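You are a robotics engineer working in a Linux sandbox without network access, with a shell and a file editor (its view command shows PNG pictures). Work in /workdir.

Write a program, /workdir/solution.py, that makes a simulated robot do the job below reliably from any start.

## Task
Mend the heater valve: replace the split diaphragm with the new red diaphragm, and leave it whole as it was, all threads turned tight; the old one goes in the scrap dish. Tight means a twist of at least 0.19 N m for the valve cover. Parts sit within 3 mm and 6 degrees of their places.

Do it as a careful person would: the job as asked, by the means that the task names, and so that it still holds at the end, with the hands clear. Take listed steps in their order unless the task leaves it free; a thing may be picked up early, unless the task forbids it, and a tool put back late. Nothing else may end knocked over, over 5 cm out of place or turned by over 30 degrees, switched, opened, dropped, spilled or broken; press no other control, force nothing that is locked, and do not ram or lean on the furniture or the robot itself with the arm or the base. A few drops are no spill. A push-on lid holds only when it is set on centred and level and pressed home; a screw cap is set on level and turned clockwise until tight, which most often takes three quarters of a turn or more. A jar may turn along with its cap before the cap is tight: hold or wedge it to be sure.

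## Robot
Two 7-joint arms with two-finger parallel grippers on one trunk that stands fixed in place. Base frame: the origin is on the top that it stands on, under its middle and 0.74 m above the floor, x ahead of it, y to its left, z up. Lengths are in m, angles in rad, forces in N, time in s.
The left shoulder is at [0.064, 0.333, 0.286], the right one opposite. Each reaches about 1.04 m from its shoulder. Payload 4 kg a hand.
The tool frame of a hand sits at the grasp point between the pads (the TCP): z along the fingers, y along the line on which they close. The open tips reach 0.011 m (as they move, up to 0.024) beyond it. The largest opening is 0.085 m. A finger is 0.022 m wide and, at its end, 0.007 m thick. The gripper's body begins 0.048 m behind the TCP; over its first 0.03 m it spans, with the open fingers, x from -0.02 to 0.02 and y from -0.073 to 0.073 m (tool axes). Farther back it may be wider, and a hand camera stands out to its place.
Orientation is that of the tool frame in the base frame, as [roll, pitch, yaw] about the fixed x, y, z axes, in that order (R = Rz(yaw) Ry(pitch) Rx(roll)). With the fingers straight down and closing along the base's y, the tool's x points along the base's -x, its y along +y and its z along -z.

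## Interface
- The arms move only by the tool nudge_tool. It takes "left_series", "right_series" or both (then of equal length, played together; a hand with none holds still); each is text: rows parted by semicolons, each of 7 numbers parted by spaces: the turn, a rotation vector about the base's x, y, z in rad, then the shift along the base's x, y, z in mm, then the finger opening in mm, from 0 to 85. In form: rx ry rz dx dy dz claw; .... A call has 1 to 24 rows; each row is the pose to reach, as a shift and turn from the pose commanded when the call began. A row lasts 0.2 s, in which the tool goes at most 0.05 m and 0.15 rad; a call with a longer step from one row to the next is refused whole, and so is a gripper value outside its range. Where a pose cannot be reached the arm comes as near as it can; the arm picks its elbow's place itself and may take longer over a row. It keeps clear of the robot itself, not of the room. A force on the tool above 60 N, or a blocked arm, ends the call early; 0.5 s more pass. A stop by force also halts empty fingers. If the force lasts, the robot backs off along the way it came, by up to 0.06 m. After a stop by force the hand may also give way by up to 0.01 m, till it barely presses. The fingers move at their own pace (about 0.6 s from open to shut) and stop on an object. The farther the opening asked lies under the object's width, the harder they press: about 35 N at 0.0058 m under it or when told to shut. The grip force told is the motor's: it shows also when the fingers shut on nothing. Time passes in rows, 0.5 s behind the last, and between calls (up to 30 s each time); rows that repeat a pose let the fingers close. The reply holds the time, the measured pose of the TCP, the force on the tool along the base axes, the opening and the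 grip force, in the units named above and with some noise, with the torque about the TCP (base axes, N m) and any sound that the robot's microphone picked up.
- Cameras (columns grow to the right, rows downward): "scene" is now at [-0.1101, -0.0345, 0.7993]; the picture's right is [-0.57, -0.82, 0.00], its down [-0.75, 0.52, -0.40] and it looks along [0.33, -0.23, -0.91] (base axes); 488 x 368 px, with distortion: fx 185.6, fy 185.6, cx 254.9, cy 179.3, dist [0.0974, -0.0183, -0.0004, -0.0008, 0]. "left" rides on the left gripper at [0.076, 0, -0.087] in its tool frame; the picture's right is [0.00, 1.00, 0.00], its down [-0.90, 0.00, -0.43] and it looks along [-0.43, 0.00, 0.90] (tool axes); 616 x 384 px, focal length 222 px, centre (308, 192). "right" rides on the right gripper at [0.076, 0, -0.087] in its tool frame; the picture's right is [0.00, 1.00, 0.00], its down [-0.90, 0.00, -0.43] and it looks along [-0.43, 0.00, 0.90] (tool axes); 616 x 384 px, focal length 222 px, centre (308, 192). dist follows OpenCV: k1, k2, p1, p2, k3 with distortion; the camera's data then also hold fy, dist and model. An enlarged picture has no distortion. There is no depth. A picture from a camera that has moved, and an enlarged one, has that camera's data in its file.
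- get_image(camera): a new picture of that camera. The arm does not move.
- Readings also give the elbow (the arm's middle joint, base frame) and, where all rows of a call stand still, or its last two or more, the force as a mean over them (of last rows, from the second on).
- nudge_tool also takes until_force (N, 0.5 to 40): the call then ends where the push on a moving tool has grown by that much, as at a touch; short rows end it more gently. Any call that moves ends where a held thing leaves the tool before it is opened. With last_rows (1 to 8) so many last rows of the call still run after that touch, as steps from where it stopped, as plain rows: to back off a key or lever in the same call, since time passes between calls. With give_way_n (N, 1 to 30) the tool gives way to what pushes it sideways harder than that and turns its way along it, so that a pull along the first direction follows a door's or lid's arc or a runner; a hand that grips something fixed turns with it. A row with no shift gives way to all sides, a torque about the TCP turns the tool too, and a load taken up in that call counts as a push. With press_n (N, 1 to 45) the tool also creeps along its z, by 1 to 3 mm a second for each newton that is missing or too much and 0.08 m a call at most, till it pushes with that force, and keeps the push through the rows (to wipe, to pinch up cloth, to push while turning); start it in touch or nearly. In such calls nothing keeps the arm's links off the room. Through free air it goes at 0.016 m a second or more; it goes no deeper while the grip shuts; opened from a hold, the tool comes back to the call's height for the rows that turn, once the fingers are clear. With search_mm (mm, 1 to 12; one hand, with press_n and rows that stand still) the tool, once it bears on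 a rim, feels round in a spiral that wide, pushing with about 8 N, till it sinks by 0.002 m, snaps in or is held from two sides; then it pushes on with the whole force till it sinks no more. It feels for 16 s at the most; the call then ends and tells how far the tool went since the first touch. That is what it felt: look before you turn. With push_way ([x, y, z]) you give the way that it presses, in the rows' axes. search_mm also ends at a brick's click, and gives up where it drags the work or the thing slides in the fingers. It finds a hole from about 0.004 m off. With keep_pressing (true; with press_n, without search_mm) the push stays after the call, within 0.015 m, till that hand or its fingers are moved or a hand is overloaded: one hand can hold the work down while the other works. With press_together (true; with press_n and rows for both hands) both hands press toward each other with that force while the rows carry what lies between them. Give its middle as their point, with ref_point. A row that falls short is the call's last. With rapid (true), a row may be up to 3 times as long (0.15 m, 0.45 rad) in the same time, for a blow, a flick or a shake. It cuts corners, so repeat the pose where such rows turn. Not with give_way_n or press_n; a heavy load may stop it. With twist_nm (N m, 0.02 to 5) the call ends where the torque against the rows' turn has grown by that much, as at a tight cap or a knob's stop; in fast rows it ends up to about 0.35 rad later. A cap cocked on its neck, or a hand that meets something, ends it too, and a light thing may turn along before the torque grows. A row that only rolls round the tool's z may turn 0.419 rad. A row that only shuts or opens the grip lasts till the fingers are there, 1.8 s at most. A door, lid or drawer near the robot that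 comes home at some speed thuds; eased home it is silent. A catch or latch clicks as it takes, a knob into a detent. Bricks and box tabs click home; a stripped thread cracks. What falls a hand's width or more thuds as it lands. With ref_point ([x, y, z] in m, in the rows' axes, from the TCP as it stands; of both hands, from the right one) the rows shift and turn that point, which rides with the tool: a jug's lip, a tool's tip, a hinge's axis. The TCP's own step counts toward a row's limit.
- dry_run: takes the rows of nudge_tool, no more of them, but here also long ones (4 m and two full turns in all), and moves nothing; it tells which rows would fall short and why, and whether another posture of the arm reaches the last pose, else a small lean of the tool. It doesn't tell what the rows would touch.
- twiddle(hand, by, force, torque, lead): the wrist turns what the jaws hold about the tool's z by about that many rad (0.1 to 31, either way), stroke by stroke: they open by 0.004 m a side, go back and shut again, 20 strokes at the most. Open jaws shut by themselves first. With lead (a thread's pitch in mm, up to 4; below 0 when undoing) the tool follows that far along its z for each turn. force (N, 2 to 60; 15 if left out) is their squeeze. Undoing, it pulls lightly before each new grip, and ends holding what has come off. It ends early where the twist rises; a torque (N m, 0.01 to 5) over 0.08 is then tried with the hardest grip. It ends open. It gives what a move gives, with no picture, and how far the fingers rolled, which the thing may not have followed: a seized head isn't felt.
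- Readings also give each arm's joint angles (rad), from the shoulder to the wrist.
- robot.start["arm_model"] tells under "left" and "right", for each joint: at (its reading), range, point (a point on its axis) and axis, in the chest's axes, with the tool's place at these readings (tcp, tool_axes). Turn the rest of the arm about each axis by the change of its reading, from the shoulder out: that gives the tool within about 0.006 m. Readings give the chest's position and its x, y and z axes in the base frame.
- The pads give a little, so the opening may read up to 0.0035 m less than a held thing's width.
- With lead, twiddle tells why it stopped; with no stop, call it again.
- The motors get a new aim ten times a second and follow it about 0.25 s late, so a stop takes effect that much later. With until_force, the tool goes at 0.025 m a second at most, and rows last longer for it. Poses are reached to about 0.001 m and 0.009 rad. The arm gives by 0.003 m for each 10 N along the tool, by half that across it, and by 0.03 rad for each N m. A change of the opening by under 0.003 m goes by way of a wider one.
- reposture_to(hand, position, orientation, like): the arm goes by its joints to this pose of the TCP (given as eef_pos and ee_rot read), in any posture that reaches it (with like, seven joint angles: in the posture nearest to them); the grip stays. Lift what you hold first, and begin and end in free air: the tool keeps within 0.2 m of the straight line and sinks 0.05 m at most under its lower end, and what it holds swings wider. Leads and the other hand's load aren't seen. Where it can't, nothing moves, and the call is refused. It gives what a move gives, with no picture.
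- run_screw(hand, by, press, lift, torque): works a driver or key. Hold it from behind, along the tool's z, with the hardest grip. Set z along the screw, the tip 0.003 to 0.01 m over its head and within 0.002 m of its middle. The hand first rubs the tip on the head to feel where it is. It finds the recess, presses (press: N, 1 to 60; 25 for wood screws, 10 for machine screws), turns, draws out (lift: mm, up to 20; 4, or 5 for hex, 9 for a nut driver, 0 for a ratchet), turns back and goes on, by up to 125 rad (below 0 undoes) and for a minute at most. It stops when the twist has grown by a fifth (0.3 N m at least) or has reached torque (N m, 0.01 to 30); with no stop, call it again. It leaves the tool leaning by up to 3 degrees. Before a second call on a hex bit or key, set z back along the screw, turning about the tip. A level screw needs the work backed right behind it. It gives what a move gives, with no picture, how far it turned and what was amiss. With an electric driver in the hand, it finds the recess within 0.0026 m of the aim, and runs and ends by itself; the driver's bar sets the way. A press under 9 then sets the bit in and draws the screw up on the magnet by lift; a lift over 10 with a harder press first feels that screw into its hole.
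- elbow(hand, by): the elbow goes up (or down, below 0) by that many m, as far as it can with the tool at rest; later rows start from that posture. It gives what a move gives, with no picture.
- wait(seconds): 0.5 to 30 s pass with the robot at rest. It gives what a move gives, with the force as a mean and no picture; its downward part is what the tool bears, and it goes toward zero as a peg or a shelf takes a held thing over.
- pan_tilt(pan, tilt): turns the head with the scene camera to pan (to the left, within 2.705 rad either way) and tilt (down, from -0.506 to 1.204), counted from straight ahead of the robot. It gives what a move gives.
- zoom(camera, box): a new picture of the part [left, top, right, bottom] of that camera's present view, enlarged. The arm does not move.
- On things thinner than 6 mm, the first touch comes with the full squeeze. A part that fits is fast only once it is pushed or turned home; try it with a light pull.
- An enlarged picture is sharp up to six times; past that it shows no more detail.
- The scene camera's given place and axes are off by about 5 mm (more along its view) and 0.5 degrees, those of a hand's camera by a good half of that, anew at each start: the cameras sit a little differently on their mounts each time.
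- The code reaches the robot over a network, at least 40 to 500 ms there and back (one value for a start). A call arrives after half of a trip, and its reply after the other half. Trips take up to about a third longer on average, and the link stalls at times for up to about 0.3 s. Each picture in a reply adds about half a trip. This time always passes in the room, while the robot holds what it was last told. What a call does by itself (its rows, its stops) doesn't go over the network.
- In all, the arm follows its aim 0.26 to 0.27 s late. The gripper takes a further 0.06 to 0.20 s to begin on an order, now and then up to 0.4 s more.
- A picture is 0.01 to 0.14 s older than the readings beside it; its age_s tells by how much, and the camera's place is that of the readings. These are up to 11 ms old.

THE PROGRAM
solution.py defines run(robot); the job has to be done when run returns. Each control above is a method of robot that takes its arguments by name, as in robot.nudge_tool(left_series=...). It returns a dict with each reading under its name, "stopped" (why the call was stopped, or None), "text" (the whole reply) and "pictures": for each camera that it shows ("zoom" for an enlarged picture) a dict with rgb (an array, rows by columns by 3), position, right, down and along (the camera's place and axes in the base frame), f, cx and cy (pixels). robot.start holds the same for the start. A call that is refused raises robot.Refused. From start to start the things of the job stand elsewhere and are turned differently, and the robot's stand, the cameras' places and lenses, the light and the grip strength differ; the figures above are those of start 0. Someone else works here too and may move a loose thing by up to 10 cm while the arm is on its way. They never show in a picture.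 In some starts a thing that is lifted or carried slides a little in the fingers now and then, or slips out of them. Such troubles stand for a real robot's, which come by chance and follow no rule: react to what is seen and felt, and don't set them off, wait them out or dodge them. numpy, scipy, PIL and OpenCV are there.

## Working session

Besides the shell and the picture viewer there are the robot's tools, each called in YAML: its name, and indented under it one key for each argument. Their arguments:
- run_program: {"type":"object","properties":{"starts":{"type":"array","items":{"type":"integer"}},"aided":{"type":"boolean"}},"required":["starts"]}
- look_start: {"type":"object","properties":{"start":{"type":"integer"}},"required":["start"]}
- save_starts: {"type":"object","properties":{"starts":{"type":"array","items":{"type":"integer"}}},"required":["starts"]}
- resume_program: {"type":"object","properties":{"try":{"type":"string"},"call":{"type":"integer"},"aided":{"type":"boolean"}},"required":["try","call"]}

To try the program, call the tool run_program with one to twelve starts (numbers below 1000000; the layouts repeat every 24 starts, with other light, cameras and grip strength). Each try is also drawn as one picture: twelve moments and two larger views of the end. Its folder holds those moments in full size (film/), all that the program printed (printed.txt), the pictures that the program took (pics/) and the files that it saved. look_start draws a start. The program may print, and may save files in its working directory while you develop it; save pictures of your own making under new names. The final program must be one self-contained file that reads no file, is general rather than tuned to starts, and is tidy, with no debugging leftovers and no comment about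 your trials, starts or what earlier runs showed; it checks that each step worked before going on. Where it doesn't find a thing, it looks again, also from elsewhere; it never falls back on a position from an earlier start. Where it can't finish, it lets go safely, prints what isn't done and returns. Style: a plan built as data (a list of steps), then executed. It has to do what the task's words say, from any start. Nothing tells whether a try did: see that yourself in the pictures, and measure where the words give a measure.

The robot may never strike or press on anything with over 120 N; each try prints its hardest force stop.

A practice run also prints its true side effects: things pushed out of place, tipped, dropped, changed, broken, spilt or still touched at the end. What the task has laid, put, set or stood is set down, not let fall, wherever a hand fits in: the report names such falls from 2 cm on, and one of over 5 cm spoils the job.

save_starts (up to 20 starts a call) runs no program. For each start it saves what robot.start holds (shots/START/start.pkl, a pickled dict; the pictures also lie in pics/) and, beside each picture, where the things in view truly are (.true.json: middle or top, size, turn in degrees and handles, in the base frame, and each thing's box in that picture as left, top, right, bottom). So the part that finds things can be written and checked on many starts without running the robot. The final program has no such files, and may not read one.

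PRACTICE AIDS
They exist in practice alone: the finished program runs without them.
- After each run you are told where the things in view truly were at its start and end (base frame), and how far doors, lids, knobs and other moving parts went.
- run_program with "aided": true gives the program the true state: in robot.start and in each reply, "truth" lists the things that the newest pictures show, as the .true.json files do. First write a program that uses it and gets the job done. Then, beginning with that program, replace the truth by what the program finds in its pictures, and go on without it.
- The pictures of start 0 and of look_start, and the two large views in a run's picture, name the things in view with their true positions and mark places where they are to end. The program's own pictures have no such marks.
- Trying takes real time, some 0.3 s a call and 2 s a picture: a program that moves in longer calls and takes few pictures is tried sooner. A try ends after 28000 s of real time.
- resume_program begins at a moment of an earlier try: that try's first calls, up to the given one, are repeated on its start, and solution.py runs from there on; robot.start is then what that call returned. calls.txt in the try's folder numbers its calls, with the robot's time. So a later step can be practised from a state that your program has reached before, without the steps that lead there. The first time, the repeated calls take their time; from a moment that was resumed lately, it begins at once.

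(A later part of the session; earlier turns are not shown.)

run_program:
  starts: [107,200,201,202,203,204,205,206,207,208,209,210]
  aided: false

```text
start 107: the program ran to its end; ended at 523 s after 245 calls; force stops 0; side effects: none; picture: runs/035_start107/film.png
truly, at the start (base frame, m): heater valve middle [0.229, 0.304, 0.028], turned -88.0 degrees; red diaphragm middle [0.235, 0.481, 0.017], turned 39.0 degrees; valve cover middle [0.229, 0.304, 0.072], turned -88.0 degrees; scrap top [0.13, 0.079, 0.004], turned -96.0 degrees; heater valve leaflet middle [0.43, 0.277, 0.133], turned -84.0 degrees; scrap dish middle [0.13, 0.079, 0.01], turned -96.0 degrees; repair mat middle [0.175, 0.49, 0.004], turned -90.0 degrees
truly, at the end (base frame, m): heater valve middle [0.229, 0.302, 0.028], turned -89.0 degrees; valve cover middle [0.229, 0.302, 0.072], turned -74.0 degrees; split diaphragm middle [0.126, 0.079, 0.013], turned -118.0 degrees; scrap top [0.13, 0.079, 0.004], turned -96.0 degrees; scrap dish middle [0.13, 0.079, 0.01], turned -96.0 degrees; heater valve leaflet middle [0.43, 0.277, 0.133], turned -84.0 degrees
The valve is mended.

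start 200: the program ran to its end; ended at 528 s after 270 calls; force stops 0; side effects: none; picture: runs/035_start200/film.png
truly, at the start (base frame, m): heater valve middle [0.279, 0.282, 0.028], turned -90.0 degrees; red diaphragm middle [0.165, 0.333, 0.009], turned 32.0 degrees; push pin middle [0.279, 0.282, 0.081], turned -90.0 degrees; valve cover middle [0.279, 0.282, 0.072], turned -90.0 degrees; scrap top [0.125, 0.087, 0.004], turned -87.0 degrees; heater valve leaflet middle [0.446, 0.207, 0.133], turned -91.0 degrees; repair mat middle [0.188, 0.507, 0.004], turned -99.0 degrees; scrap dish middle [0.125, 0.087, 0.01], turned -87.0 degrees
truly, at the end (base frame, m): heater valve middle [0.277, 0.282, 0.028], turned -88.0 degrees; valve cover middle [0.277, 0.282, 0.072], turned -53.0 degrees; split diaphragm middle [0.123, 0.086, 0.013], turned -126.0 degrees; scrap top [0.125, 0.087, 0.004], turned -87.0 degrees; scrap dish middle [0.125, 0.087, 0.01], turned -87.0 degrees; heater valve leaflet middle [0.446, 0.207, 0.133], turned -91.0 degrees
fit the red diaphragm: the red diaphragm does not go in
The valve is mended.

start 201: the program ran to its end; ended at 572 s after 243 calls; force stops 0; side effects: none; picture: runs/035_start201/film.png
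truly, at the start (base frame, m): heater valve middle [0.326, -0.252, 0.028], turned 5.0 degrees; red diaphragm middle [0.153, -0.219, 0.017], turned -8.0 degrees; push pin middle [0.326, -0.252, 0.081], turned 5.0 degrees; valve cover middle [0.326, -0.252, 0.072], turned 5.0 degrees; scrap top [0.414, -0.449, 0.004], turned -45.0 degrees; heater valve leaflet middle [0.479, -0.132, 0.133], turned -46.0 degrees; scrap dish middle [0.414, -0.449, 0.01], turned -45.0 degrees
truly, at the end (base frame, m): heater valve middle [0.326, -0.253, 0.028], turned 5.0 degrees; red diaphragm middle [0.325, -0.253, 0.059], turned -37.0 degrees; valve cover middle [0.326, -0.253, 0.072], turned 54.0 degrees; split diaphragm middle [0.413, -0.444, 0.013], turned -25.0 degrees; scrap top [0.414, -0.449, 0.004], turned -45.0 degrees; scrap dish middle [0.414, -0.449, 0.01], turned -45.0 degrees; heater valve leaflet middle [0.479, -0.132, 0.133], turned -46.0 degrees
The valve is mended.

start 202: the program ran to its end; ended at 546 s after 266 calls; force stops 0; side effects: none; picture: runs/035_start202/film.png
truly, at the start (base frame, m): heater valve middle [0.286, 0.266, 0.028], turned -173.0 degrees; red diaphragm middle [0.247, 0.064, 0.009], turned -65.0 degrees; valve cover middle [0.286, 0.266, 0.072], turned -173.0 degrees; scrap top [0.131, 0.139, 0.004], turned 171.0 degrees; heater valve leaflet middle [0.323, -0.098, 0.133], turned 177.0 degrees; repair mat middle [0.575, 0.171, 0.004], turned 151.0 degrees; scrap dish middle [0.131, 0.139, 0.01], turned 171.0 degrees
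truly, at the end (base frame, m): heater valve middle [0.286, 0.267, 0.028], turned -172.0 degrees; valve cover middle [0.286, 0.267, 0.072], turned -122.0 degrees; split diaphragm middle [0.128, 0.142, 0.013], turned 130.0 degrees; scrap top [0.131, 0.139, 0.004], turned 171.0 degrees; scrap dish middle [0.131, 0.139, 0.01], turned 171.0 degrees; heater valve leaflet middle [0.323, -0.098, 0.133], turned 177.0 degrees
The valve is mended.

start 203: the program ran to its end; ended at 616 s after 294 calls; force stops 0; side effects: none; picture: runs/035_start203/film.png
truly, at the start (base frame, m): heater valve middle [0.229, 0.304, 0.028], turned -88.0 degrees; red diaphragm middle [0.235, 0.481, 0.017], turned 39.0 degrees; valve cover middle [0.229, 0.304, 0.072], turned -88.0 degrees; scrap top [0.13, 0.079, 0.004], turned -96.0 degrees; heater valve leaflet middle [0.43, 0.277, 0.133], turned -84.0 degrees; scrap dish middle [0.13, 0.079, 0.01], turned -96.0 degrees; repair mat middle [0.175, 0.49, 0.004], turned -90.0 degrees
truly, at the end (base frame, m): heater valve middle [0.23, 0.309, 0.028], turned -96.0 degrees; valve cover middle [0.23, 0.309, 0.072], turned -103.0 degrees; split diaphragm middle [0.124, 0.075, 0.013], turned -116.0 degrees; scrap top [0.13, 0.079, 0.004], turned -96.0 degrees; scrap dish middle [0.13, 0.079, 0.01], turned -96.0 degrees; heater valve leaflet middle [0.43, 0.277, 0.133], turned -84.0 degrees
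screw the cover tight: the cover does not get tight
The valve is mended.

start 204: the program ran to its end; ended at 573 s after 272 calls; force stops 0; side effects: none; picture: runs/035_start204/film.png
truly, at the start (base frame, m): heater valve middle [0.326, 0.203, 0.028], turned 151.0 degrees; red diaphragm middle [0.509, 0.202, 0.017], turned 7.0 degrees; push pin middle [0.326, 0.203, 0.081], turned 151.0 degrees; valve cover middle [0.326, 0.203, 0.072], turned 151.0 degrees; scrap top [0.13, 0.176, 0.004], turned -164.0 degrees; heater valve leaflet middle [0.357, -0.107, 0.133], turned -169.0 degrees; repair mat middle [0.54, 0.175, 0.004], turned 180.0 degrees; scrap dish middle [0.13, 0.176, 0.01], turned -164.0 degrees
truly, at the end (base frame, m): heater valve middle [0.325, 0.206, 0.028], turned 149.0 degrees; valve cover middle [0.325, 0.206, 0.072], turned -167.0 degrees; split diaphragm middle [0.127, 0.177, 0.013], turned 76.0 degrees; scrap top [0.13, 0.176, 0.004], turned -164.0 degrees; scrap dish middle [0.13, 0.176, 0.01], turned -164.0 degrees; heater valve leaflet middle [0.357, -0.107, 0.133], turned -169.0 degrees; repair mat middle [0.54, 0.175, 0.004], turned 180.0 degrees
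The valve is mended.

start 205: the program ran to its end; ended at 587 s after 270 calls; force stops 0; side effects: none; picture: runs/035_start205/film.png
truly, at the start (base frame, m): heater valve middle [0.355, 0.179, 0.028], turned 172.0 degrees; red diaphragm middle [0.249, 0.075, 0.009], turned 108.0 degrees; push pin middle [0.355, 0.179, 0.081], turned 172.0 degrees; valve cover middle [0.355, 0.179, 0.072], turned 172.0 degrees; scrap top [0.135, 0.167, 0.004], turned -178.0 degrees; heater valve leaflet middle [0.304, -0.107, 0.133], turned -170.0 degrees; repair mat middle [0.585, 0.137, 0.004], turned -178.0 degrees; scrap dish middle [0.135, 0.167, 0.01], turned -178.0 degrees
truly, at the end (base frame, m): heater valve middle [0.355, 0.18, 0.028], turned 171.0 degrees; push pin middle [0.355, 0.18, 0.081], turned -179.0 degrees; valve cover middle [0.355, 0.18, 0.072], turned -138.0 degrees; split diaphragm middle [0.132, 0.171, 0.013], turned 126.0 degrees; scrap top [0.135, 0.167, 0.004], turned -178.0 degrees; scrap dish middle [0.135, 0.167, 0.01], turned -178.0 degrees; heater valve leaflet middle [0.304, -0.107, 0.133], turned -170.0 degrees
The valve is mended.

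start 206: the program ran to its end; ended at 559 s after 276 calls; force stops 0; side effects: none; picture: runs/035_start206/film.png
truly, at the start (base frame, m): heater valve middle [0.346, -0.283, 0.028], turned -53.0 degrees; red diaphragm middle [0.252, -0.151, 0.015], turned -122.0 degrees; push pin middle [0.346, -0.283, 0.081], turned -53.0 degrees; valve cover middle [0.346, -0.283, 0.072], turned -53.0 degrees; scrap top [0.398, -0.475, 0.004], turned -71.0 degrees; heater valve leaflet middle [0.435, -0.095, 0.133], turned -45.0 degrees; scrap dish middle [0.398, -0.475, 0.01], turned -71.0 degrees
truly, at the end (base frame, m): heater valve middle [0.345, -0.284, 0.028], turned -49.0 degrees; red diaphragm middle [0.344, -0.283, 0.059], turned -137.0 degrees; valve cover middle [0.345, -0.284, 0.072], turned -4.0 degrees; split diaphragm middle [0.398, -0.475, 0.013], turned -102.0 degrees; scrap top [0.398, -0.475, 0.004], turned -71.0 degrees; scrap dish middle [0.398, -0.475, 0.01], turned -71.0 degrees; heater valve leaflet middle [0.435, -0.095, 0.133], turned -45.0 degrees
The valve is mended.

start 207: the program ran to its end; ended at 525 s after 248 calls; force stops 0; side effects: none; picture: runs/035_start207/film.png
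truly, at the start (base frame, m): heater valve middle [0.351, -0.23, 0.028], turned -37.0 degrees; red diaphragm middle [0.152, -0.059, 0.017], turned -37.0 degrees; push pin middle [0.351, -0.23, 0.081], turned -37.0 degrees; valve cover middle [0.351, -0.23, 0.072], turned -37.0 degrees; scrap top [0.402, -0.466, 0.004], turned -23.0 degrees; heater valve leaflet middle [0.487, -0.129, 0.133], turned -46.0 degrees; scrap dish middle [0.402, -0.466, 0.01], turned -23.0 degrees
truly, at the end (base frame, m): heater valve middle [0.351, -0.231, 0.028], turned -37.0 degrees; red diaphragm middle [0.35, -0.232, 0.059], turned -88.0 degrees; valve cover middle [0.351, -0.231, 0.072], turned 8.0 degrees; split diaphragm middle [0.402, -0.465, 0.013], turned -67.0 degrees; scrap top [0.401, -0.465, 0.004], turned -23.0 degrees; scrap dish middle [0.401, -0.465, 0.01], turned -23.0 degrees; heater valve leaflet middle [0.487, -0.129, 0.133], turned -46.0 degrees
The valve is mended.

start 208: the program ran to its end; ended at 546 s after 249 calls; force stops 0; side effects: none; picture: runs/035_start208/film.png
truly, at the start (base frame, m): heater valve middle [0.352, -0.248, 0.028], turned -44.0 degrees; red diaphragm middle [0.138, -0.185, 0.017], turned 133.0 degrees; push pin middle [0.352, -0.248, 0.081], turned -44.0 degrees; valve cover middle [0.352, -0.248, 0.072], turned -44.0 degrees; scrap top [0.422, -0.458, 0.004], turned -44.0 degrees; scrap dish middle [0.422, -0.458, 0.01], turned -44.0 degrees; heater valve leaflet middle [0.507, -0.15, 0.133], turned -44.0 degrees
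truly, at the end (base frame, m): heater valve middle [0.353, -0.249, 0.028], turned -44.0 degrees; red diaphragm middle [0.353, -0.249, 0.059], turned 83.0 degrees; valve cover middle [0.353, -0.249, 0.072], turned -2.0 degrees; split diaphragm middle [0.42, -0.454, 0.013], turned -75.0 degrees; scrap top [0.422, -0.458, 0.004], turned -44.0 degrees; scrap dish middle [0.422, -0.458, 0.01], turned -44.0 degrees; heater valve leaflet middle [0.507, -0.15, 0.133], turned -44.0 degrees
The valve is mended.

start 209: the program ran to its end; ended at 594 s after 284 calls; force stops 0; side effects: none; picture: runs/035_start209/film.png
truly, at the start (base frame, m): heater valve middle [0.314, 0.179, 0.028], turned 156.0 degrees; red diaphragm middle [0.491, 0.057, 0.014], turned -39.0 degrees; push pin middle [0.314, 0.179, 0.081], turned 156.0 degrees; valve cover middle [0.314, 0.179, 0.072], turned 156.0 degrees; scrap top [0.128, 0.139, 0.004], turned 157.0 degrees; heater valve leaflet middle [0.334, -0.104, 0.133], turned 177.0 degrees; repair mat middle [0.58, 0.139, 0.004], turned 160.0 degrees; scrap dish middle [0.128, 0.139, 0.01], turned 157.0 degrees
truly, at the end (base frame, m): heater valve middle [0.312, 0.178, 0.028], turned 158.0 degrees; valve cover middle [0.312, 0.178, 0.072], turned -155.0 degrees; split diaphragm middle [0.124, 0.138, 0.013], turned 81.0 degrees; scrap top [0.128, 0.139, 0.004], turned 157.0 degrees; scrap dish middle [0.128, 0.139, 0.01], turned 157.0 degrees; heater valve leaflet middle [0.334, -0.104, 0.133], turned 177.0 degrees
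put the cover aside: the valve cover slipped out of the fingers
The valve is mended.

start 210: the program ran to its end; ended at 528 s after 242 calls; force stops 0; side effects: none; picture: runs/035_start210/film.png
truly, at the start (base frame, m): heater valve middle [0.176, 0.233, 0.028], turned -91.0 degrees; red diaphragm middle [0.286, 0.293, 0.009], turned -8.0 degrees; valve cover middle [0.176, 0.233, 0.072], turned -91.0 degrees; scrap top [0.149, 0.082, 0.004], turned -85.0 degrees; heater valve leaflet middle [0.449, 0.325, 0.133], turned -95.0 degrees; scrap dish middle [0.149, 0.082, 0.01], turned -85.0 degrees; repair mat middle [0.169, 0.535, 0.004], turned -129.0 degrees
truly, at the end (base frame, m): heater valve middle [0.175, 0.233, 0.028], turned -91.0 degrees; valve cover middle [0.175, 0.233, 0.072], turned -35.0 degrees; split diaphragm middle [0.144, 0.081, 0.013], turned -143.0 degrees; scrap top [0.149, 0.082, 0.004], turned -85.0 degrees; scrap dish middle [0.149, 0.082, 0.01], turned -85.0 degrees; heater valve leaflet middle [0.449, 0.325, 0.133], turned -95.0 degrees
The valve is mended.
```

```bash
cd /workdir; for d in runs/035_*; do echo $d $(grep twist\  $d/log.txt | grep -v nudge | tail -4 | awk '{print $2}'); done; awk '/== screw the cover tight/{f=1} f' runs/035_start203/log.txt | cut -c1-230 | head -120
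```

```text
runs/035_start107 0.211 0.323 0.255 0.33
runs/035_start200 0.239 0.251 0.264 0.332
runs/035_start201 0.246 0.286 0.28 0.318
runs/035_start202 0.279 0.23 0.328 0.318
runs/035_start203 0.238 0.316 0.22 0.35
runs/035_start204 0.261 0.282 0.252 0.352
runs/035_start205 0.267 0.285 0.272 0.334
runs/035_start206 0.237 0.297 0.306 0.307
runs/035_start207 0.248 0.248 0.329 0.279
runs/035_start208 0.251 0.304 0.281 0.323
runs/035_start209 0.228 0.277 0.257 0.327
runs/035_start210 0.236 0.318 0.247 0.29
== screw the cover tight
  207 nudge l x8  t418.1 p[235.3, 308.0, 159.1] y45 l20.0 F[-0.4, 0.4, 0.4] M[-0.02, 0.02, -0.05]  w0.0519 g0.1 q[0.1, 0.2, 0.3, 2.3, -0.3, 1.0, -0.3] 
  208 nudge l x1  t419.0 p[236.2, 309.3, 157.7] y45 l20.0 F[0.8, -0.1, -0.1] M[0.03, 0.01, -0.01]  w0.0519 g0.1 q[0.1, 0.2, 0.3, 2.3, -0.3, 1.0, -0.3] 
  209 zoom left
    fit valve  q0.91 at[233.4, 306.6, 5.3] tilt0.0  
  210 nudge l x2  t421.2 p[236.4, 308.5, 158.0] y38 l19.9 F[0.9, 0.0, 0.2] M[-0.03, 0.01, -0.02]  w0.0531 g0.0 q[0.1, 0.2, 0.3, 2.3, -0.2, 1.0, -0.3] 
  211 nudge l x10 {'until_force': 8} t423.9 p[236.8, 309.9, 109.5] y38 l20.0 F[0.0, -0.2, 0.8] M[-0.02, 0.0, 0.0]  w0.0531 g0.2 q[0.0, 0.3, 0.3, 2.4, -0.3, 0.8, -0.2] 
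  212 zoom left
    fit valve  q0.88 at[235.4, 307.6, 5.3] tilt0.0  
  213 nudge l x1  t425.3 p[238.0, 310.3, 109.9] y38 l19.9 F[-0.1, 0.0, 1.3] M[-0.01, -0.01, -0.01]  w0.0531 g0.1 q[0.0, 0.3, 0.3, 2.4, -0.3, 0.8, -0.2] 
  214 nudge l x2  t426.9 p[238.1, 310.3, 109.8] y38 l19.9 F[0.6, -0.9, -0.3] M[0.04, 0.0, -0.04]  w0.0303 g35.1 q[0.0, 0.3, 0.3, 2.4, -0.3, 0.8, -0.2] 
  215 nudge l x24 {'twist_nm': 0.12, 'press_n': 6, 'push_way': [0, 0, -1]} t434.8 p[235.0, 304.1, 109.2] y-52 l20.2 F[-6.8, -7.4, 6.6] M[-0.03, -0.02, 0.07]  w0.0303 g34.8 q[0.4, 0.3, -0.0, 2.4, 0.2, 0.8, 0.3] 
  216 nudge l x2  t436.7 p[234.6, 304.0, 109.0] y-52 l20.1 F[-0.8, -0.5, -0.3] M[0.0, 0.03, 0.0]  w0.0532 g0.1 q[0.4, 0.3, -0.0, 2.4, 0.2, 0.8, 0.3] 
  217 nudge l x14  t440.3 p[238.6, 310.6, 111.1] y38 l19.9 F[-0.1, 0.7, 0.2] M[0.01, 0.01, -0.04]  w0.0532 g0.1 q[0.0, 0.3, 0.2, 2.4, -0.3, 0.8, -0.2] 
  218 nudge l x2  t442.4 p[237.6, 311.9, 111.3] y38 l19.9 F[-2.0, 5.9, 0.8] M[0.1, 0.06, 0.0]  w0.0301 g34.6 q[0.0, 0.3, 0.3, 2.4, -0.3, 0.8, -0.2] 
  219 nudge l x24 {'twist_nm': 0.12, 'press_n': 6, 'push_way': [0, 0, -1]} t449.9 p[235.0, 304.2, 111.1] y-52 l20.1 F[-7.3, -7.2, 6.0] M[0.09, 0.09, 0.1]  w0.0301 g34.6 q[0.4, 0.3, -0.1, 2.4, 0.2, 0.8, 0.3] 
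  220 nudge l x2  t451.9 p[234.7, 304.1, 110.9] y-52 l20.1 F[-1.1, 0.2, -0.4] M[0.0, 0.01, -0.02]  w0.0531 g0.1 q[0.4, 0.3, -0.1, 2.4, 0.3, 0.8, 0.3] 
  221 nudge l x14  t455.4 p[239.4, 309.7, 109.1] y38 l19.9 F[1.4, 0.1, -0.3] M[0.01, 0.0, 0.02]  w0.0531 g0.0 q[0.0, 0.3, 0.2, 2.4, -0.3, 0.8, -0.2] 
  222 nudge l x2  t457.0 p[237.7, 311.2, 109.6] y38 l20.0 F[-1.6, 3.2, 1.1] M[0.06, 0.07, -0.08]  w0.0304 g34.3 q[0.0, 0.3, 0.2, 2.4, -0.3, 0.8, -0.2] 
  223 nudge l x24 {'twist_nm': 0.12, 'press_n': 6, 'push_way': [0, 0, -1]} t464.5 p[235.2, 303.8, 109.1] y-52 l20.3 F[-7.3, -8.2, 7.0] M[0.1, 0.03, 0.11]  w0.0304 g34.8 q[0.4, 0.3, -0.1, 2.4, 0.3, 0.8, 0.3] 
  224 nudge l x2  t466.6 p[235.0, 303.4, 108.9] y-52 l20.4 F[0.5, -0.3, 1.1] M[0.01, 0.02, 0.04]  w0.0534 g0.2 q[0.4, 0.3, -0.1, 2.4, 0.3, 0.8, 0.3] 
  225 nudge l x14  t470.2 p[239.0, 310.5, 109.3] y38 l20.1 F[0.2, 0.1, 0.4] M[0.02, 0.0, 0.0]  w0.0534 g0.1 q[-0.0, 0.3, 0.2, 2.4, -0.3, 0.8, -0.2] 
  226 nudge l x2  t471.6 p[237.5, 312.1, 109.6] y38 l20.1 F[-2.7, 5.8, 0.4] M[0.03, 0.02, -0.05]  w0.0304 g35.0 q[-0.0, 0.3, 0.2, 2.4, -0.3, 0.8, -0.2] 
  227 nudge l x24 {'twist_nm': 0.12, 'press_n': 6, 'push_way': [0, 0, -1]} t479.6 p[235.1, 303.6, 109.0] y-52 l20.3 F[-0.3, -3.0, -0.4] M[0.08, -0.03, 0.06]  w0.0304 g34.4 q[0.3, 0.3, -0.1, 2.4, 0.3, 0.8, 0.2] STOP stopped in row 
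  228 nudge l x4 {'press_n': 16, 'push_way': [0, 0, -1]} t481.1 p[234.9, 303.4, 108.9] y-54 l20.4 F[-0.8, 1.0, 15.6] M[-0.01, 0.04, 0.04]  w0.0304 g34.8 q[0.4, 0.3, -0.1, 2.4, 0.3, 0.8, 0.3] 
    twist 0.036
  229 nudge l x4 {'press_n': 16, 'push_way': [0, 0, -1]} t482.6 p[234.8, 303.3, 108.9] y-55 l20.5 F[-3.7, -2.5, 15.4] M[-0.01, 0.0, 0.04]  w0.0304 g34.8 q[0.4, 0.3, -0.1, 2.4, 0.3, 0.8, 0.3] 
    twist 0.026
  230 nudge l x4 {'press_n': 16, 'push_way': [0, 0, -1]} t484.1 p[234.7, 303.2, 108.9] y-57 l20.4 F[-2.5, -3.6, 16.1] M[-0.02, -0.01, 0.05]  w0.0304 g34.9 q[0.4, 0.3, -0.1, 2.4, 0.3, 0.8, 0.3] 
    twist 0.042
  231 nudge l x4 {'press_n': 16, 'push_way': [0, 0, -1]} t485.8 p[234.6, 302.8, 108.8] y-58 l20.5 F[-3.0, -4.3, 16.3] M[0.01, -0.04, 0.07]  w0.0304 g35.3 q[0.4, 0.3, -0.1, 2.4, 0.3, 0.8, 0.3] 
    twist 0.059
  232 nudge l x4 {'press_n': 16, 'push_way': [0, 0, -1]} t487.3 p[234.5, 302.7, 108.8] y-59 l20.5 F[-3.6, -3.7, 15.9] M[0.0, 0.0, 0.05]  w0.0304 g35.1 q[0.4, 0.3, -0.1, 2.4, 0.3, 0.8, 0.3] 
    twist 0.036
  233 nudge l x4 {'press_n': 16, 'push_way': [0, 0, -1]} t488.9 p[234.3, 302.6, 108.7] y-61 l20.5 F[-3.9, -3.3, 16.0] M[-0.01, 0.03, 0.08]  w0.0304 g34.8 q[0.4, 0.3, -0.1, 2.4, 0.3, 0.8, 0.3] 
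    twist 0.064
  234 nudge l x4 {'press_n': 16, 'push_way': [0, 0, -1]} t490.4 p[234.2, 302.5, 108.7] y-62 l20.5 F[-3.2, -2.7, 15.8] M[-0.02, 0.03, 0.07]  w0.0304 g34.7 q[0.4, 0.3, -0.1, 2.4, 0.3, 0.8, 0.3] 
    twist 0.057
  235 nudge l x4 {'press_n': 16, 'push_way': [0, 0, -1]} t492.0 p[233.8, 302.4, 108.6] y-64 l20.5 F[-2.1, -2.6, 16.3] M[0.01, -0.02, 0.05]  w0.0304 g34.4 q[0.4, 0.3, -0.1, 2.4, 0.3, 0.8, 0.3] 
    twist 0.043
  236 nudge l x4 {'press_n': 16, 'push_way': [0, 0, -1]} t493.5 p[233.7, 302.3, 108.6] y-65 l20.5 F[-3.0, -2.1, 16.1] M[-0.04, 0.01, 0.05]  w0.0304 g34.6 q[0.4, 0.3, -0.1, 2.4, 0.4, 0.8, 0.3] 
    twist 0.038
  237 nudge l x4 {'press_n': 16, 'push_way': [0, 0, -1]} t495.0 p[233.5, 302.2, 108.6] y-66 l20.6 F[-2.7, -2.9, 15.5] M[-0.02, 0.03, 0.04]  w0.0304 g35.1 q[0.4, 0.3, -0.1, 2.4, 0.4, 0.7, 0.3] 
    twist 0.031
  238 nudge l x4 {'press_n': 16, 'push_way': [0, 0, -1]} t496.6 p[233.4, 302.2, 108.6] y-68 l20.6 F[-4.4, -5.0, 16.7] M[-0.03, 0.02, 0.08]  w0.0304 g35.4 q[0.4, 0.3, -0.2, 2.4, 0.4, 0.7, 0.3] 
    twist 0.066
  239 nudge l x4 {'press_n': 16, 'push_way': [0, 0, -1]} t498.1 p[233.2, 302.2, 108.7] y-69 l20.4 F[-3.9, -5.0, 16.2] M[0.05, 0.17, 0.09]  w0.0304 g34.2 q[0.4, 0.3, -0.2, 2.4, 0.4, 0.7, 0.3] 
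    twist 0.08
  240 nudge l x4 {'press_n': 16, 'push_way': [0, 0, -1]} t499.6 p[233.0, 302.1, 108.7] y-71 l20.4 F[-5.1, -6.2, 15.6] M[0.01, 0.02, 0.08]  w0.0304 g34.5 q[0.4, 0.3, -0.2, 2.4, 0.4, 0.7, 0.3] 
    twist 0.067
  241 nudge l x4 {'press_n': 16, 'push_way': [0, 0, -1]} t501.1 p[232.8, 302.0, 108.7] y-72 l20.4 F[-4.5, -6.5, 16.1] M[0.0, 0.02, 0.08]  w0.0304 g34.2 q[0.4, 0.3, -0.2, 2.4, 0.4, 0.7, 0.3] 
    twist 0.072
  242 nudge l x4 {'press_n': 16, 'push_way': [0, 0, -1]} t502.7 p[232.7, 302.0, 108.6] y-74 l20.5 F[-3.7, -4.6, 16.6] M[0.07, 0.0, 0.1]  w0.0304 g34.6 q[0.4, 0.3, -0.2, 2.4, 0.4, 0.7, 0.3] 
    twist 0.092
  243 nudge l x4 {'press_n': 16, 'push_way': [0, 0, -1]} t504.2 p[232.4, 302.3, 108.6] y-75 l20.5 F[-5.2, -5.6, 18.1] M[0.04, 0.01, 0.08]  w0.0304 g34.9 q[0.4, 0.3, -0.2, 2.4, 0.4, 0.7, 0.3] 
    twist 0.069
!! Trouble('the cover does not get tight') ['screw_on_cover', 'tighten']
  244 nudge l x2  t506.0 p[232.3, 302.3, 108.6] y-75 l20.5 F[-0.3, -0.3, -0.3] M[0.0, 0.01, 0.03]  w0.0531 g0.1 q[0.4, 0.3, -0.2, 2.4, 0.4, 0.7, 0.3] 
  245 nudge l x7  t508.1 p[233.6, 304.1, 172.8] y-75 l20.4 F[-0.1, -0.1, -0.4] M[-0.02, -0.01, 0.0]  w0.0531 g0.1 q[0.4, 0.1, -0.2, 2.3, 0.3, 1.0, 0.5] 
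== screw the cover tight
  246 nudge l x17  t512.5 p[238.2, 310.3, 160.5] y38 l20.3 F[0.5, 0.5, -1.2] M[-0.03, -0.01, -0.02]  w0.0531 g0.0 q[0.0, 0.2, 0.2, 2.3, -0.2, 1.0, -0.3] 
  247 nudge l x1  t513.4 p[238.7, 308.8, 158.8] y38 l19.8 F[0.4, 0.3, 0.3] M[0.0, 0.0, -0.03]  w0.0531 g0.0 q[0.0, 0.2, 0.2, 2.3, -0.2, 1.0, -0.3] 
  248 zoom left
    fit valve  q0.88 at[230.9, 309.5, 3.2] tilt0.0  
  249 nudge l x4  t515.5 p[232.2, 311.3, 155.3] y60 l19.8 F[0.3, 0.9, -0.4] M[0.02, -0.01, 0.01]  w0.0531 g0.1 q[-0.1, 0.1, 0.3, 2.4, -0.3, 0.9, -0.5] 
  250 nudge l x1  t516.4 p[232.7, 312.5, 157.2] y60 l19.8 F[-0.4, 0.1, 0.0] M[-0.02, 0.01, 0.0]  w0.0531 g0.1 q[-0.1, 0.1, 0.3, 2.4, -0.3, 0.9, -0.5] 
  251 nudge l x10 {'until_force': 8} t519.1 p[232.8, 310.8, 108.6] y60 l19.9 F[-0.3, 0.1, 0.6] M[-0.01, -0.03, -0.03]  w0.0531 g0.0 q[-0.1, 0.3, 0.3, 2.5, -0.4, 0.7, -0.3] 
  252 zoom left
    fit valve  q1.00 at[230.9, 309.9, 3.2] tilt0.0  
  253 nudge l x1  t520.5 p[233.1, 311.1, 109.0] y60 l19.8 F[-0.1, -0.1, 0.3] M[0.01, -0.01, 0.03]  w0.0531 g0.2 q[-0.1, 0.3, 0.3, 2.5, -0.4, 0.7, -0.3] 
  254 nudge l x2  t522.0 p[231.9, 311.8, 108.9] y60 l19.8 F[-0.4, 1.3, 0.0] M[0.0, 0.0, 0.01]  w0.0303 g35.1 q[-0.1, 0.3, 0.3, 2.5, -0.4, 0.7, -0.3] 
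  255 nudge l x24 {'twist_nm': 0.12, 'press_n': 6, 'push_way': [0, 0, -1]} t527.5 p[233.0, 307.8, 108.6] y-30 l20.2 F[-1.9, 1.7, 7.1] M[-0.07, -0.06, 0.02]  w0.0303 g34.2 q[0.2, 0.3, -0.0, 2.4, 0.1, 0.8, 0.1] 
  256 nudge l x2  t529.5 p[232.9, 307.8, 108.6] y-30 l20.2 F[-0.6, 0.1, -0.3] M[-0.01, -0.01, -0.02]  w0.053 g0.1 q[0.2, 0.3, -0.0, 2.4, 0.1, 0.8, 0.1] 
  257 nudge l x14  t533.0 p[231.8, 312.7, 108.4] y60 l19.9 F[-0.2, -0.7, 0.9] M[0.02, 0.0, 0.02]  w0.053 g0.1 q[-0.1, 0.3, 0.3, 2.5, -0.4, 0.7, -0.3] 
  258 nudge l x2  t535.0 p[232.2, 312.5, 108.4] y60 l19.9 F[-0.7, 0.9, -0.3] M[-0.02, 0.04, -0.02]  w0.0304 g34.4 q[-0.1, 0.3, 0.3, 2.5, -0.4, 0.7, -0.3] 
  259 nudge l x24 {'twist_nm': 0.12, 'press_n': 6, 'push_way': [0, 0, -1]} t540.6 p[233.6, 307.7, 107.9] y-30 l19.9 F[0.2, 0.8, 5.9] M[0.0, 0.01, 0.03]  w0.0304 g34.7 q[0.2, 0.3, -0.0, 2.4, 0.1, 0.8, 0.1] 
  260 nudge l x2  t542.3 p[233.5, 307.6, 107.9] y-30 l19.9 F[-0.4, 0.6, 0.0] M[0.0, 0.01, 0.0]  w0.0531 g0.1 q[0.2, 0.3, -0.0, 2.4, 0.1, 0.8, 0.1] 
  261 nudge l x14  t546.0 p[231.8, 312.2, 106.8] y60 l20.0 F[-0.4, -0.5, 0.0] M[-0.01, 0.01, -0.01]  w0.0531 g0.0 q[-0.1, 0.3, 0.2, 2.5, -0.4, 0.7, -0.3] 
  262 nudge l x2  t548.0 p[231.9, 312.2, 106.9] y60 l19.9 F[0.1, 0.0, -0.7] M[0.02, 0.01, -0.02]  w0.0304 g35.1 q[-0.1, 0.3, 0.2, 2.5, -0.4, 0.7, -0.3] 
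  263 nudge l x24 {'twist_nm': 0.12, 'press_n': 6, 'push_way': [0, 0, -1]} t553.5 p[233.3, 307.8, 106.5] y-30 l20.0 F[-1.2, 0.5, 6.6] M[0.01, -0.02, 0.03]  w0.0304 g34.6 q[0.2, 0.3, -0.1, 2.4, 0.1, 0.8, 0.1] 
  264 nudge l x2  t555.5 p[233.3, 307.8, 106.4] y-30 l20.0 F[-0.2, 1.4, -0.6] M[-0.02, 0.05, -0.01]  w0.0533 g0.2 q[0.2, 0.3, -0.1, 2.4, 0.1, 0.8, 0.1] 
  265 nudge l x14  t559.0 p[231.5, 311.7, 107.1] y60 l19.8 F[-0.4, 0.0, 0.2] M[0.02, 0.0, 0.02]  w0.0533 g0.1 q[-0.1, 0.3, 0.2, 2.5, -0.4, 0.7, -0.3] 
  266 nudge l x2  t560.5 p[231.7, 311.5, 107.2] y60 l19.8 F[0.0, 0.4, 0.4] M[0.0, 0.02, 0.04]  w0.0304 g35.0 q[-0.1, 0.3, 0.2, 2.5, -0.4, 0.7, -0.3] 
  267 nudge l x24 {'twist_nm': 0.12, 'press_n': 6, 'push_way': [0, 0, -1]} t566.1 p[232.6, 308.1, 106.8] y-30 l19.9 F[-1.3, 4.0, 3.9] M[-0.07, 0.02, 0.06]  w0.0304 g34.7 q[0.2, 0.3, -0.1, 2.4, 0.1, 0.8, 0.1] 
  268 nudge l x2  t568.1 p[232.6, 308.1, 106.7] y-30 l19.9 F[-0.2, -0.2, -0.4] M[-0.01, -0.01, 0.01]  w0.0531 g0.2 q[0.2, 0.3, -0.1, 2.4, 0.1, 0.8, 0.1] 
  269 nudge l x14  t571.6 p[231.9, 311.8, 106.5] y60 l19.8 F[0.5, 0.3, -0.3] M[-0.03, 0.01, 0.01]  w0.0531 g0.0 q[-0.1, 0.3, 0.2, 2.5, -0.4, 0.7, -0.3] 
  270 nudge l x2  t573.0 p[232.0, 311.8, 106.6] y60 l19.8 F[0.2, 0.5, -0.7] M[0.03, -0.01, -0.02]  w0.0303 g35.1 q[-0.1, 0.3, 0.2, 2.5, -0.4, 0.7, -0.3] 
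  271 nudge l x24 {'twist_nm': 0.12, 'press_n': 6, 'push_way': [0, 0, -1]} t578.5 p[232.9, 307.9, 105.8] y-30 l20.1 F[-0.6, 4.2, 4.4] M[0.22, -0.19, -0.01]  w0.0303 g34.2 q[0.2, 0.3, -0.1, 2.4, 0.2, 0.8, 0.1] 
  272 nudge l x2  t580.5 p[232.8, 307.9, 105.8] y-30 l20.1 F[-1.4, -0.4, 0.6] M[0.0, -0.03, -0.03]  w0.0534 g0.0 q[0.2, 0.3, -0.1, 2.4, 0.2, 0.8, 0.1] 
  273 nudge l x14  t584.0 p[231.7, 312.0, 105.5] y60 l20.1 F[-0.3, -0.6, 0.2] M[0.01, 0.02, 0.01]  w0.0534 g0.1 q[-0.1, 0.3, 0.2, 2.5, -0.4, 0.7, -0.3] 
  274 nudge l x2  t585.6 p[231.9, 312.0, 105.6] y60 l20.1 F[0.6, -0.2, 0.3] M[0.05, -0.01, 0.03]  w0.0305 g34.4 q[-0.1, 0.3, 0.2, 2.5, -0.4, 0.7, -0.3] 
  275 nudge l x24 {'twist_nm': 0.12, 'press_n': 6, 'push_way': [0, 0, -1]} t590.0 p[233.4, 309.2, 104.9] y-3 l20.1 F[-0.7, -0.3, 0.9] M[-0.03, -0.02, -0.21]  w0.0305 g34.7 q[0.1, 0.4, 0.0, 2.3, -0.0, 0.8, -0.0] STOP stopped in row
  276 nudge l x4 {'press_n': 16, 'push_way': [0, 0, -1]} t591.5 p[233.5, 309.2, 104.9] y-3 l20.1 F[-0.9, 0.2, 16.3] M[0.01, -0.01, 0.24]  w0.0305 g34.7 q[0.1, 0.4, 0.0, 2.3, -0.0, 0.8, -0.0] 
    twist 0.24
  277 nudge l x4 {'press_n': 16, 'push_way': [0, 0, -1]} t593.0 p[233.5, 309.1, 104.9] y-4 l20.1 F[-1.2, -0.7, 15.7] M[-0.01, 0.02, 0.23]  w0.0305 g34.7 q[0.1, 0.4, 0.0, 2.3, -0.0, 0.8, -0.0] 
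    twist 0.227
  278 nudge l x4 {'press_n': 16, 'push_way': [0, 0, -1]} t594.6 p[233.5, 309.0, 104.9] y-6 l20.2 F[-1.6, -0.2, 16.1] M[-0.02, 0.02, 0.27]  w0.0305 g34.8 q[0.1, 0.4, 0.0, 2.3, -0.0, 0.8, -0.0] 
    twist 0.268
  279 nudge l x4 {'press_n': 16, 'push_way': [0, 0, -1]} t596.1 p[233.4, 308.9, 104.8] y-7 l20.2 F[-1.3, -0.7, 16.0] M[0.0, 0.02, 0.28]  w0.0305 g34.3 q[0.1, 0.4, 0.0, 2.3, 0.0, 0.8, 0.0] 
    twist 0.277
  280 nudge l x4 {'press_n': 16, 'push_way': [0, 0, -1]} t597.7 p[233.4, 308.9, 104.8] y-9 l20.2 F[-0.8, -0.3, 15.9] M[-0.01, -0.04, 0.24]  w0.0305 g35.2 q[0.1, 0.4, -0.0, 2.3, 0.0, 0.8, 0.0] 
    twist 0.238
  281 nudge l x4 {'press_n': 16, 'push_way': [0, 0, -1]} t599.2 p[233.4, 308.8, 104.8] y-10 l20.2 F[-0.8, -1.4, 15.7] M[-0.04, -0.01, 0.32]  w0.0305 g34.7 q[0.1, 0.4, -0.0, 2.3, 0.0, 0.8, 0.0] 
    twist 0.316
  282 nudge l x4 {'press_n': 16, 'push_way': [0, 0, -1]} t600.7 p[233.4, 308.7, 104.8] y-12 l20.2 F[-1.8, 1.0, 15.9] M[0.0, 0.0, 0.22]  w0.0305 g34.1 q[0.1, 0.4, -0.0, 2.3, 0.0, 0.8, 0.0] 
    twist 0.22
  283 nudge l x4 {'press_n': 16, 'push_way': [0, 0, -1]} t602.3 p[233.4, 308.8, 104.8] y-13 l20.2 F[-1.4, 0.8, 16.2] M[0.0, -0.04, 0.35]  w0.0305 g34.9 q[0.1, 0.4, -0.0, 2.3, 0.0, 0.8, 0.0] 
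    twist 0.35
  284 nudge l x2  t604.0 p[233.4, 308.9, 104.8] y-13 l20.2 F[0.1, 0.2, 0.2] M[-0.03, -0.01, -0.02]  w0.0533 g0.1 q[0.1, 0.4, -0.0, 2.3, 0.0, 0.8, 0.0] 
  285 nudge l x5  t605.7 p[232.6, 307.9, 148.2] y-13 l20.1 F[-0.6, 0.5, 0.6] M[0.02, -0.01, 0.0]  w0.0533 g0.0 q[0.1, 0.2, -0.0, 2.3, 0.0, 1.0, 0.0] 
  286 nudge l x1  t606.7 p[232.5, 307.9, 147.9] y-13 l20.2 F[0.3, 0.2, -0.1] M[-0.02, 0.01, -0.03]  w0.0533 g0.0 q[0.1, 0.2, -0.0, 2.3, 0.0, 1.0, 0.0] 
  287 nudge l x1  t607.7 p[232.9, 309.1, 147.1] y-14 l20.2 F[0.4, -0.5, 0.2] M[0.02, 0.0, 0.0]  w0.0533 g0.1 q[0.1, 0.2, -0.0, 2.3, 0.0, 1.0, 0.0] 
  288 zoom left
    fit valve  q0.91 at[230.7, 309.6, -0.1] tilt0.0  
== see that the split diaphragm is still in the dish
  289 nudge l x12  t611.5 p[131.2, 84.3, 130.6] y-75 l0.1 F[0.3, 0.4, -0.2] M[-0.05, -0.01, 0.0]  w0.0533 g0.0 q[0.8, 0.2, -0.5, 2.3, 0.2, 0.6, -0.2] 
  290 nudge l x1  t612.4 p[129.8, 81.5, 131.1] y-75 l-0.3 F[0.4, -0.1, 0.3] M[0.02, -0.02, 0.02]  w0.0533 g0.1 q[0.9, 0.2, -0.5, 2.3, 0.2, 0.6, -0.2] 
  291 get_image left
    spot scrap dish -> [130.0, 82.0, 0.0] 0.4s
  292 zoom left
```

```bash
cd /workdir && awk '/== fit the red/{f=1} /== fit the push/{f=0} f' runs/035_start200/log.txt | cut -c1-250 | head -90
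```

```text
== fit the red diaphragm
  134 nudge l x13  t275.8 p[175.4, 336.7, 78.9] y22 l30.1 F[-0.9, -0.1, 0.2] M[-0.03, -0.06, 0.01]  w0.0355 g0.1 q[0.3, 0.6, 0.7, 2.4, -0.5, 0.8, 0.5] 
  135 zoom left
    fit red diaphragm  q1.00 at[164.9, 332.7, 0.4] tilt0.6  
  136 nudge l x1  t277.0 p[170.4, 335.3, 74.2] y22 l30.5 F[0.2, 0.0, -0.5] M[0.01, 0.0, 0.02]  w0.0355 g0.1 q[0.3, 0.6, 0.7, 2.5, -0.5, 0.8, 0.5] 
  137 nudge l x9 {'until_force': 8} t279.4 p[170.5, 335.5, 33.6] y22 l30.5 F[-1.2, 0.5, 1.1] M[-0.01, 0.02, 0.03]  w0.0355 g0.0 q[0.2, 0.7, 0.6, 2.5, -0.6, 0.7, 0.6] 
  138 zoom left
    fit red diaphragm  q1.00 at[165.4, 333.1, 0.3] tilt0.6  
  139 nudge l x1  t280.3 p[171.2, 336.1, 33.0] y22 l30.4 F[0.5, -0.4, -0.2] M[0.02, -0.01, 0.03]  w0.0355 g0.0 q[0.2, 0.7, 0.6, 2.5, -0.6, 0.7, 0.6] 
  140 nudge l x2  t281.7 p[171.1, 335.8, 33.3] y22 l30.6 F[0.3, -0.1, 0.5] M[0.0, -0.03, 0.0]  w0.014 g34.5 q[0.2, 0.7, 0.6, 2.5, -0.6, 0.7, 0.6] 
  141 nudge l x6 {'until_force': 9} t283.5 p[171.7, 335.3, 45.7] y22 l30.5 F[0.6, 0.1, -0.3] M[0.01, 0.03, -0.03]  w0.014 g34.8 q[0.2, 0.7, 0.7, 2.5, -0.6, 0.7, 0.6] 
  142 nudge l x1  t284.2 p[171.3, 335.2, 53.5] y22 l30.5 F[0.6, -0.5, 0.0] M[-0.03, -0.01, 0.01] foot[165.5, 333.0, 20.5] w0.014 g35.1 q[0.2, 0.7, 0.7, 2.5, -0.6, 0.8, 0.6] 
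  143 nudge l x16  t288.2 p[257.9, 307.9, 122.0] y-52 l29.6 F[0.4, 0.0, -1.2] M[0.0, 0.03, -0.01] foot[254.4, 312.4, 88.9] w0.014 g35.0 q[0.9, 0.5, 0.5, 2.2, 0.1, 0.9, 0.6] 
  144 zoom left
    fit valve  q0.98 at[277.2, 281.4, 0.0] tilt0.0  
  145 nudge l x4  t289.9 p[280.5, 275.5, 102.5] y-60 l29.8 F[-0.3, 0.1, 0.1] M[-0.03, -0.04, -0.01] foot[277.6, 280.5, 69.4] w0.014 g34.9 q[0.9, 0.6, 0.5, 2.2, 0.0, 0.9, 0.6] 
  146 zoom left
    fit red diaphragm hand q1.00 at[277.6, 280.6, 69.2] tilt0.1  inhand[11.4, -0.1, 31.8] a29.7
  147 nudge l x3 {'until_force': 4} t291.2 p[281.0, 276.2, 93.7] y-60 l29.8 F[1.0, -0.7, -0.3] M[0.0, 0.01, -0.01] foot[278.1, 281.3, 60.4] w0.0134 g34.7 q[0.9, 0.6, 0.5, 2.2, 0.0, 0.9, 0.6] 
  148 nudge l x1  t292.0 p[281.1, 276.2, 93.7] y-60 l29.8 F[0.2, 0.1, 0.1] M[-0.01, 0.03, 0.04] foot[278.2, 281.3, 60.4] w0.0134 g34.7 q[0.9, 0.6, 0.5, 2.2, 0.0, 0.9, 0.6] 
  149 nudge l x1  t292.8 p[279.7, 276.3, 93.8] y-60 l29.8 F[-0.3, 0.2, -0.3] M[0.01, 0.0, -0.01] foot[276.8, 281.4, 60.5] w0.0134 g35.1 q[0.9, 0.6, 0.5, 2.2, 0.0, 0.9, 0.6] 
  150 nudge l x19 {'until_force': 3} t294.6 p[279.6, 276.0, 90.0] y-60 l29.8 F[0.5, -0.2, -0.9] M[-0.01, 0.04, -0.02] foot[276.7, 281.1, 56.7] w0.0134 g34.8 q[0.9, 0.6, 0.5, 2.2, 0.0, 0.9, 0.6] STOP stopped in row 6 (left hand): the force on the tool
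    lower 0.042 -> 0.056737977065715456 0.0s
  151 nudge l x15 {'until_force': 5} t296.6 p[279.9, 276.5, 85.8] y-60 l29.8 F[0.1, 0.3, 0.3] M[-0.02, 0.0, 0.01] foot[277.0, 281.6, 52.5] w0.0134 g34.7 q[0.9, 0.6, 0.5, 2.2, 0.0, 0.9, 0.6] STOP stopped in row 7 (left hand): the force on the tool cha
    lower 0.042 -> 0.05253797706571546 0.0s
  152 nudge l x4 {'search_mm': 3, 'press_n': 6, 'push_way': [0, 0, -1]} t302.6 p[280.1, 275.0, 86.0] y-59 l30.3 F[0.4, 1.1, 1.0] M[-0.04, -0.03, 0.02] foot[277.2, 280.5, 52.8] w0.0134 g34.4 q[0.9, 0.6, 0.5, 2.2, 0.0, 0.9, 0.6] STOP stopped in row 4 (
!! Trouble('the red diaphragm does not go in') ['fit_in', 'insert']
  153 nudge l x2  t303.6 p[279.4, 274.8, 102.3] y-59 l30.3 F[0.2, -0.4, -0.1] M[0.0, 0.01, 0.01] foot[276.5, 280.3, 69.1] w0.0134 g35.3 q[0.9, 0.6, 0.5, 2.2, 0.0, 0.9, 0.6] 
== fit the red diaphragm
  154 nudge l x5  t305.3 p[260.6, 311.3, 122.3] y-60 l29.6 F[0.2, 0.6, 0.5] M[-0.01, -0.01, 0.01] foot[257.7, 316.3, 89.0] w0.0134 g35.3 q[0.9, 0.4, 0.5, 2.3, 0.1, 0.9, 0.6] 
  155 zoom left
    fit valve  q0.98 at[277.0, 281.7, 0.0] tilt0.0  
  156 nudge l x4  t307.0 p[279.3, 276.7, 101.8] y-67 l29.7 F[-0.3, 0.3, -0.8] M[-0.01, 0.02, -0.04] foot[277.1, 282.1, 68.5] w0.0134 g34.6 q[0.9, 0.5, 0.5, 2.2, 0.1, 0.9, 0.6] 
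  157 zoom left
    fit red diaphragm hand q1.00 at[276.9, 282.2, 65.9] tilt0.5  inhand[12.6, 0.0, 34.2] a29.2
  158 nudge l x2 {'until_force': 4} t308.2 p[279.1, 276.6, 96.0] y-67 l29.2 F[-0.2, 0.0, -0.7] M[-0.03, -0.06, 0.02] foot[276.9, 281.8, 60.0] w0.0134 g34.7 q[1.0, 0.5, 0.5, 2.2, 0.1, 0.8, 0.6] 
  159 nudge l x19 {'until_force': 3} t310.3 p[278.9, 276.4, 89.8] y-67 l29.3 F[-0.4, -0.4, 0.6] M[0.02, 0.0, 0.01] foot[276.7, 281.7, 53.8] w0.0134 g35.3 q[1.0, 0.6, 0.5, 2.2, 0.1, 0.8, 0.6] STOP stopped in row 8 (left hand): the force on the tool ch
    lower 0.042 -> 0.05382264875664279 0.0s
  160 nudge l x12 {'until_force': 5} t312.5 p[279.2, 276.0, 85.8] y-67 l29.2 F[-0.6, -0.6, 1.2] M[-0.01, -0.04, 0.0] foot[277.0, 281.2, 49.8] w0.0134 g34.9 q[0.9, 0.6, 0.5, 2.2, 0.1, 0.8, 0.6] STOP stopped in row 8 (left hand): the force on the tool 
    lower 0.042 -> 0.04981695270321255 0.0s
  161 nudge l x2  t313.9 p[279.2, 276.0, 85.8] y-67 l29.2 F[0.9, 0.0, -0.4] M[0.0, 0.01, 0.01]  w0.0353 g0.0 q[0.9, 0.6, 0.5, 2.2, 0.1, 0.8, 0.6] 
  162 nudge l x5  t315.4 p[278.9, 276.2, 126.1] y-67 l29.1 F[-0.5, 0.6, 0.3] M[-0.02, 0.04, 0.01]  w0.0353 g0.1 q[1.0, 0.5, 0.5, 2.2, 0.1, 0.9, 0.6] 
  163 zoom left
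    fit red diaphragm  q0.98 at[277.4, 279.6, 53.3] tilt1.5  
```

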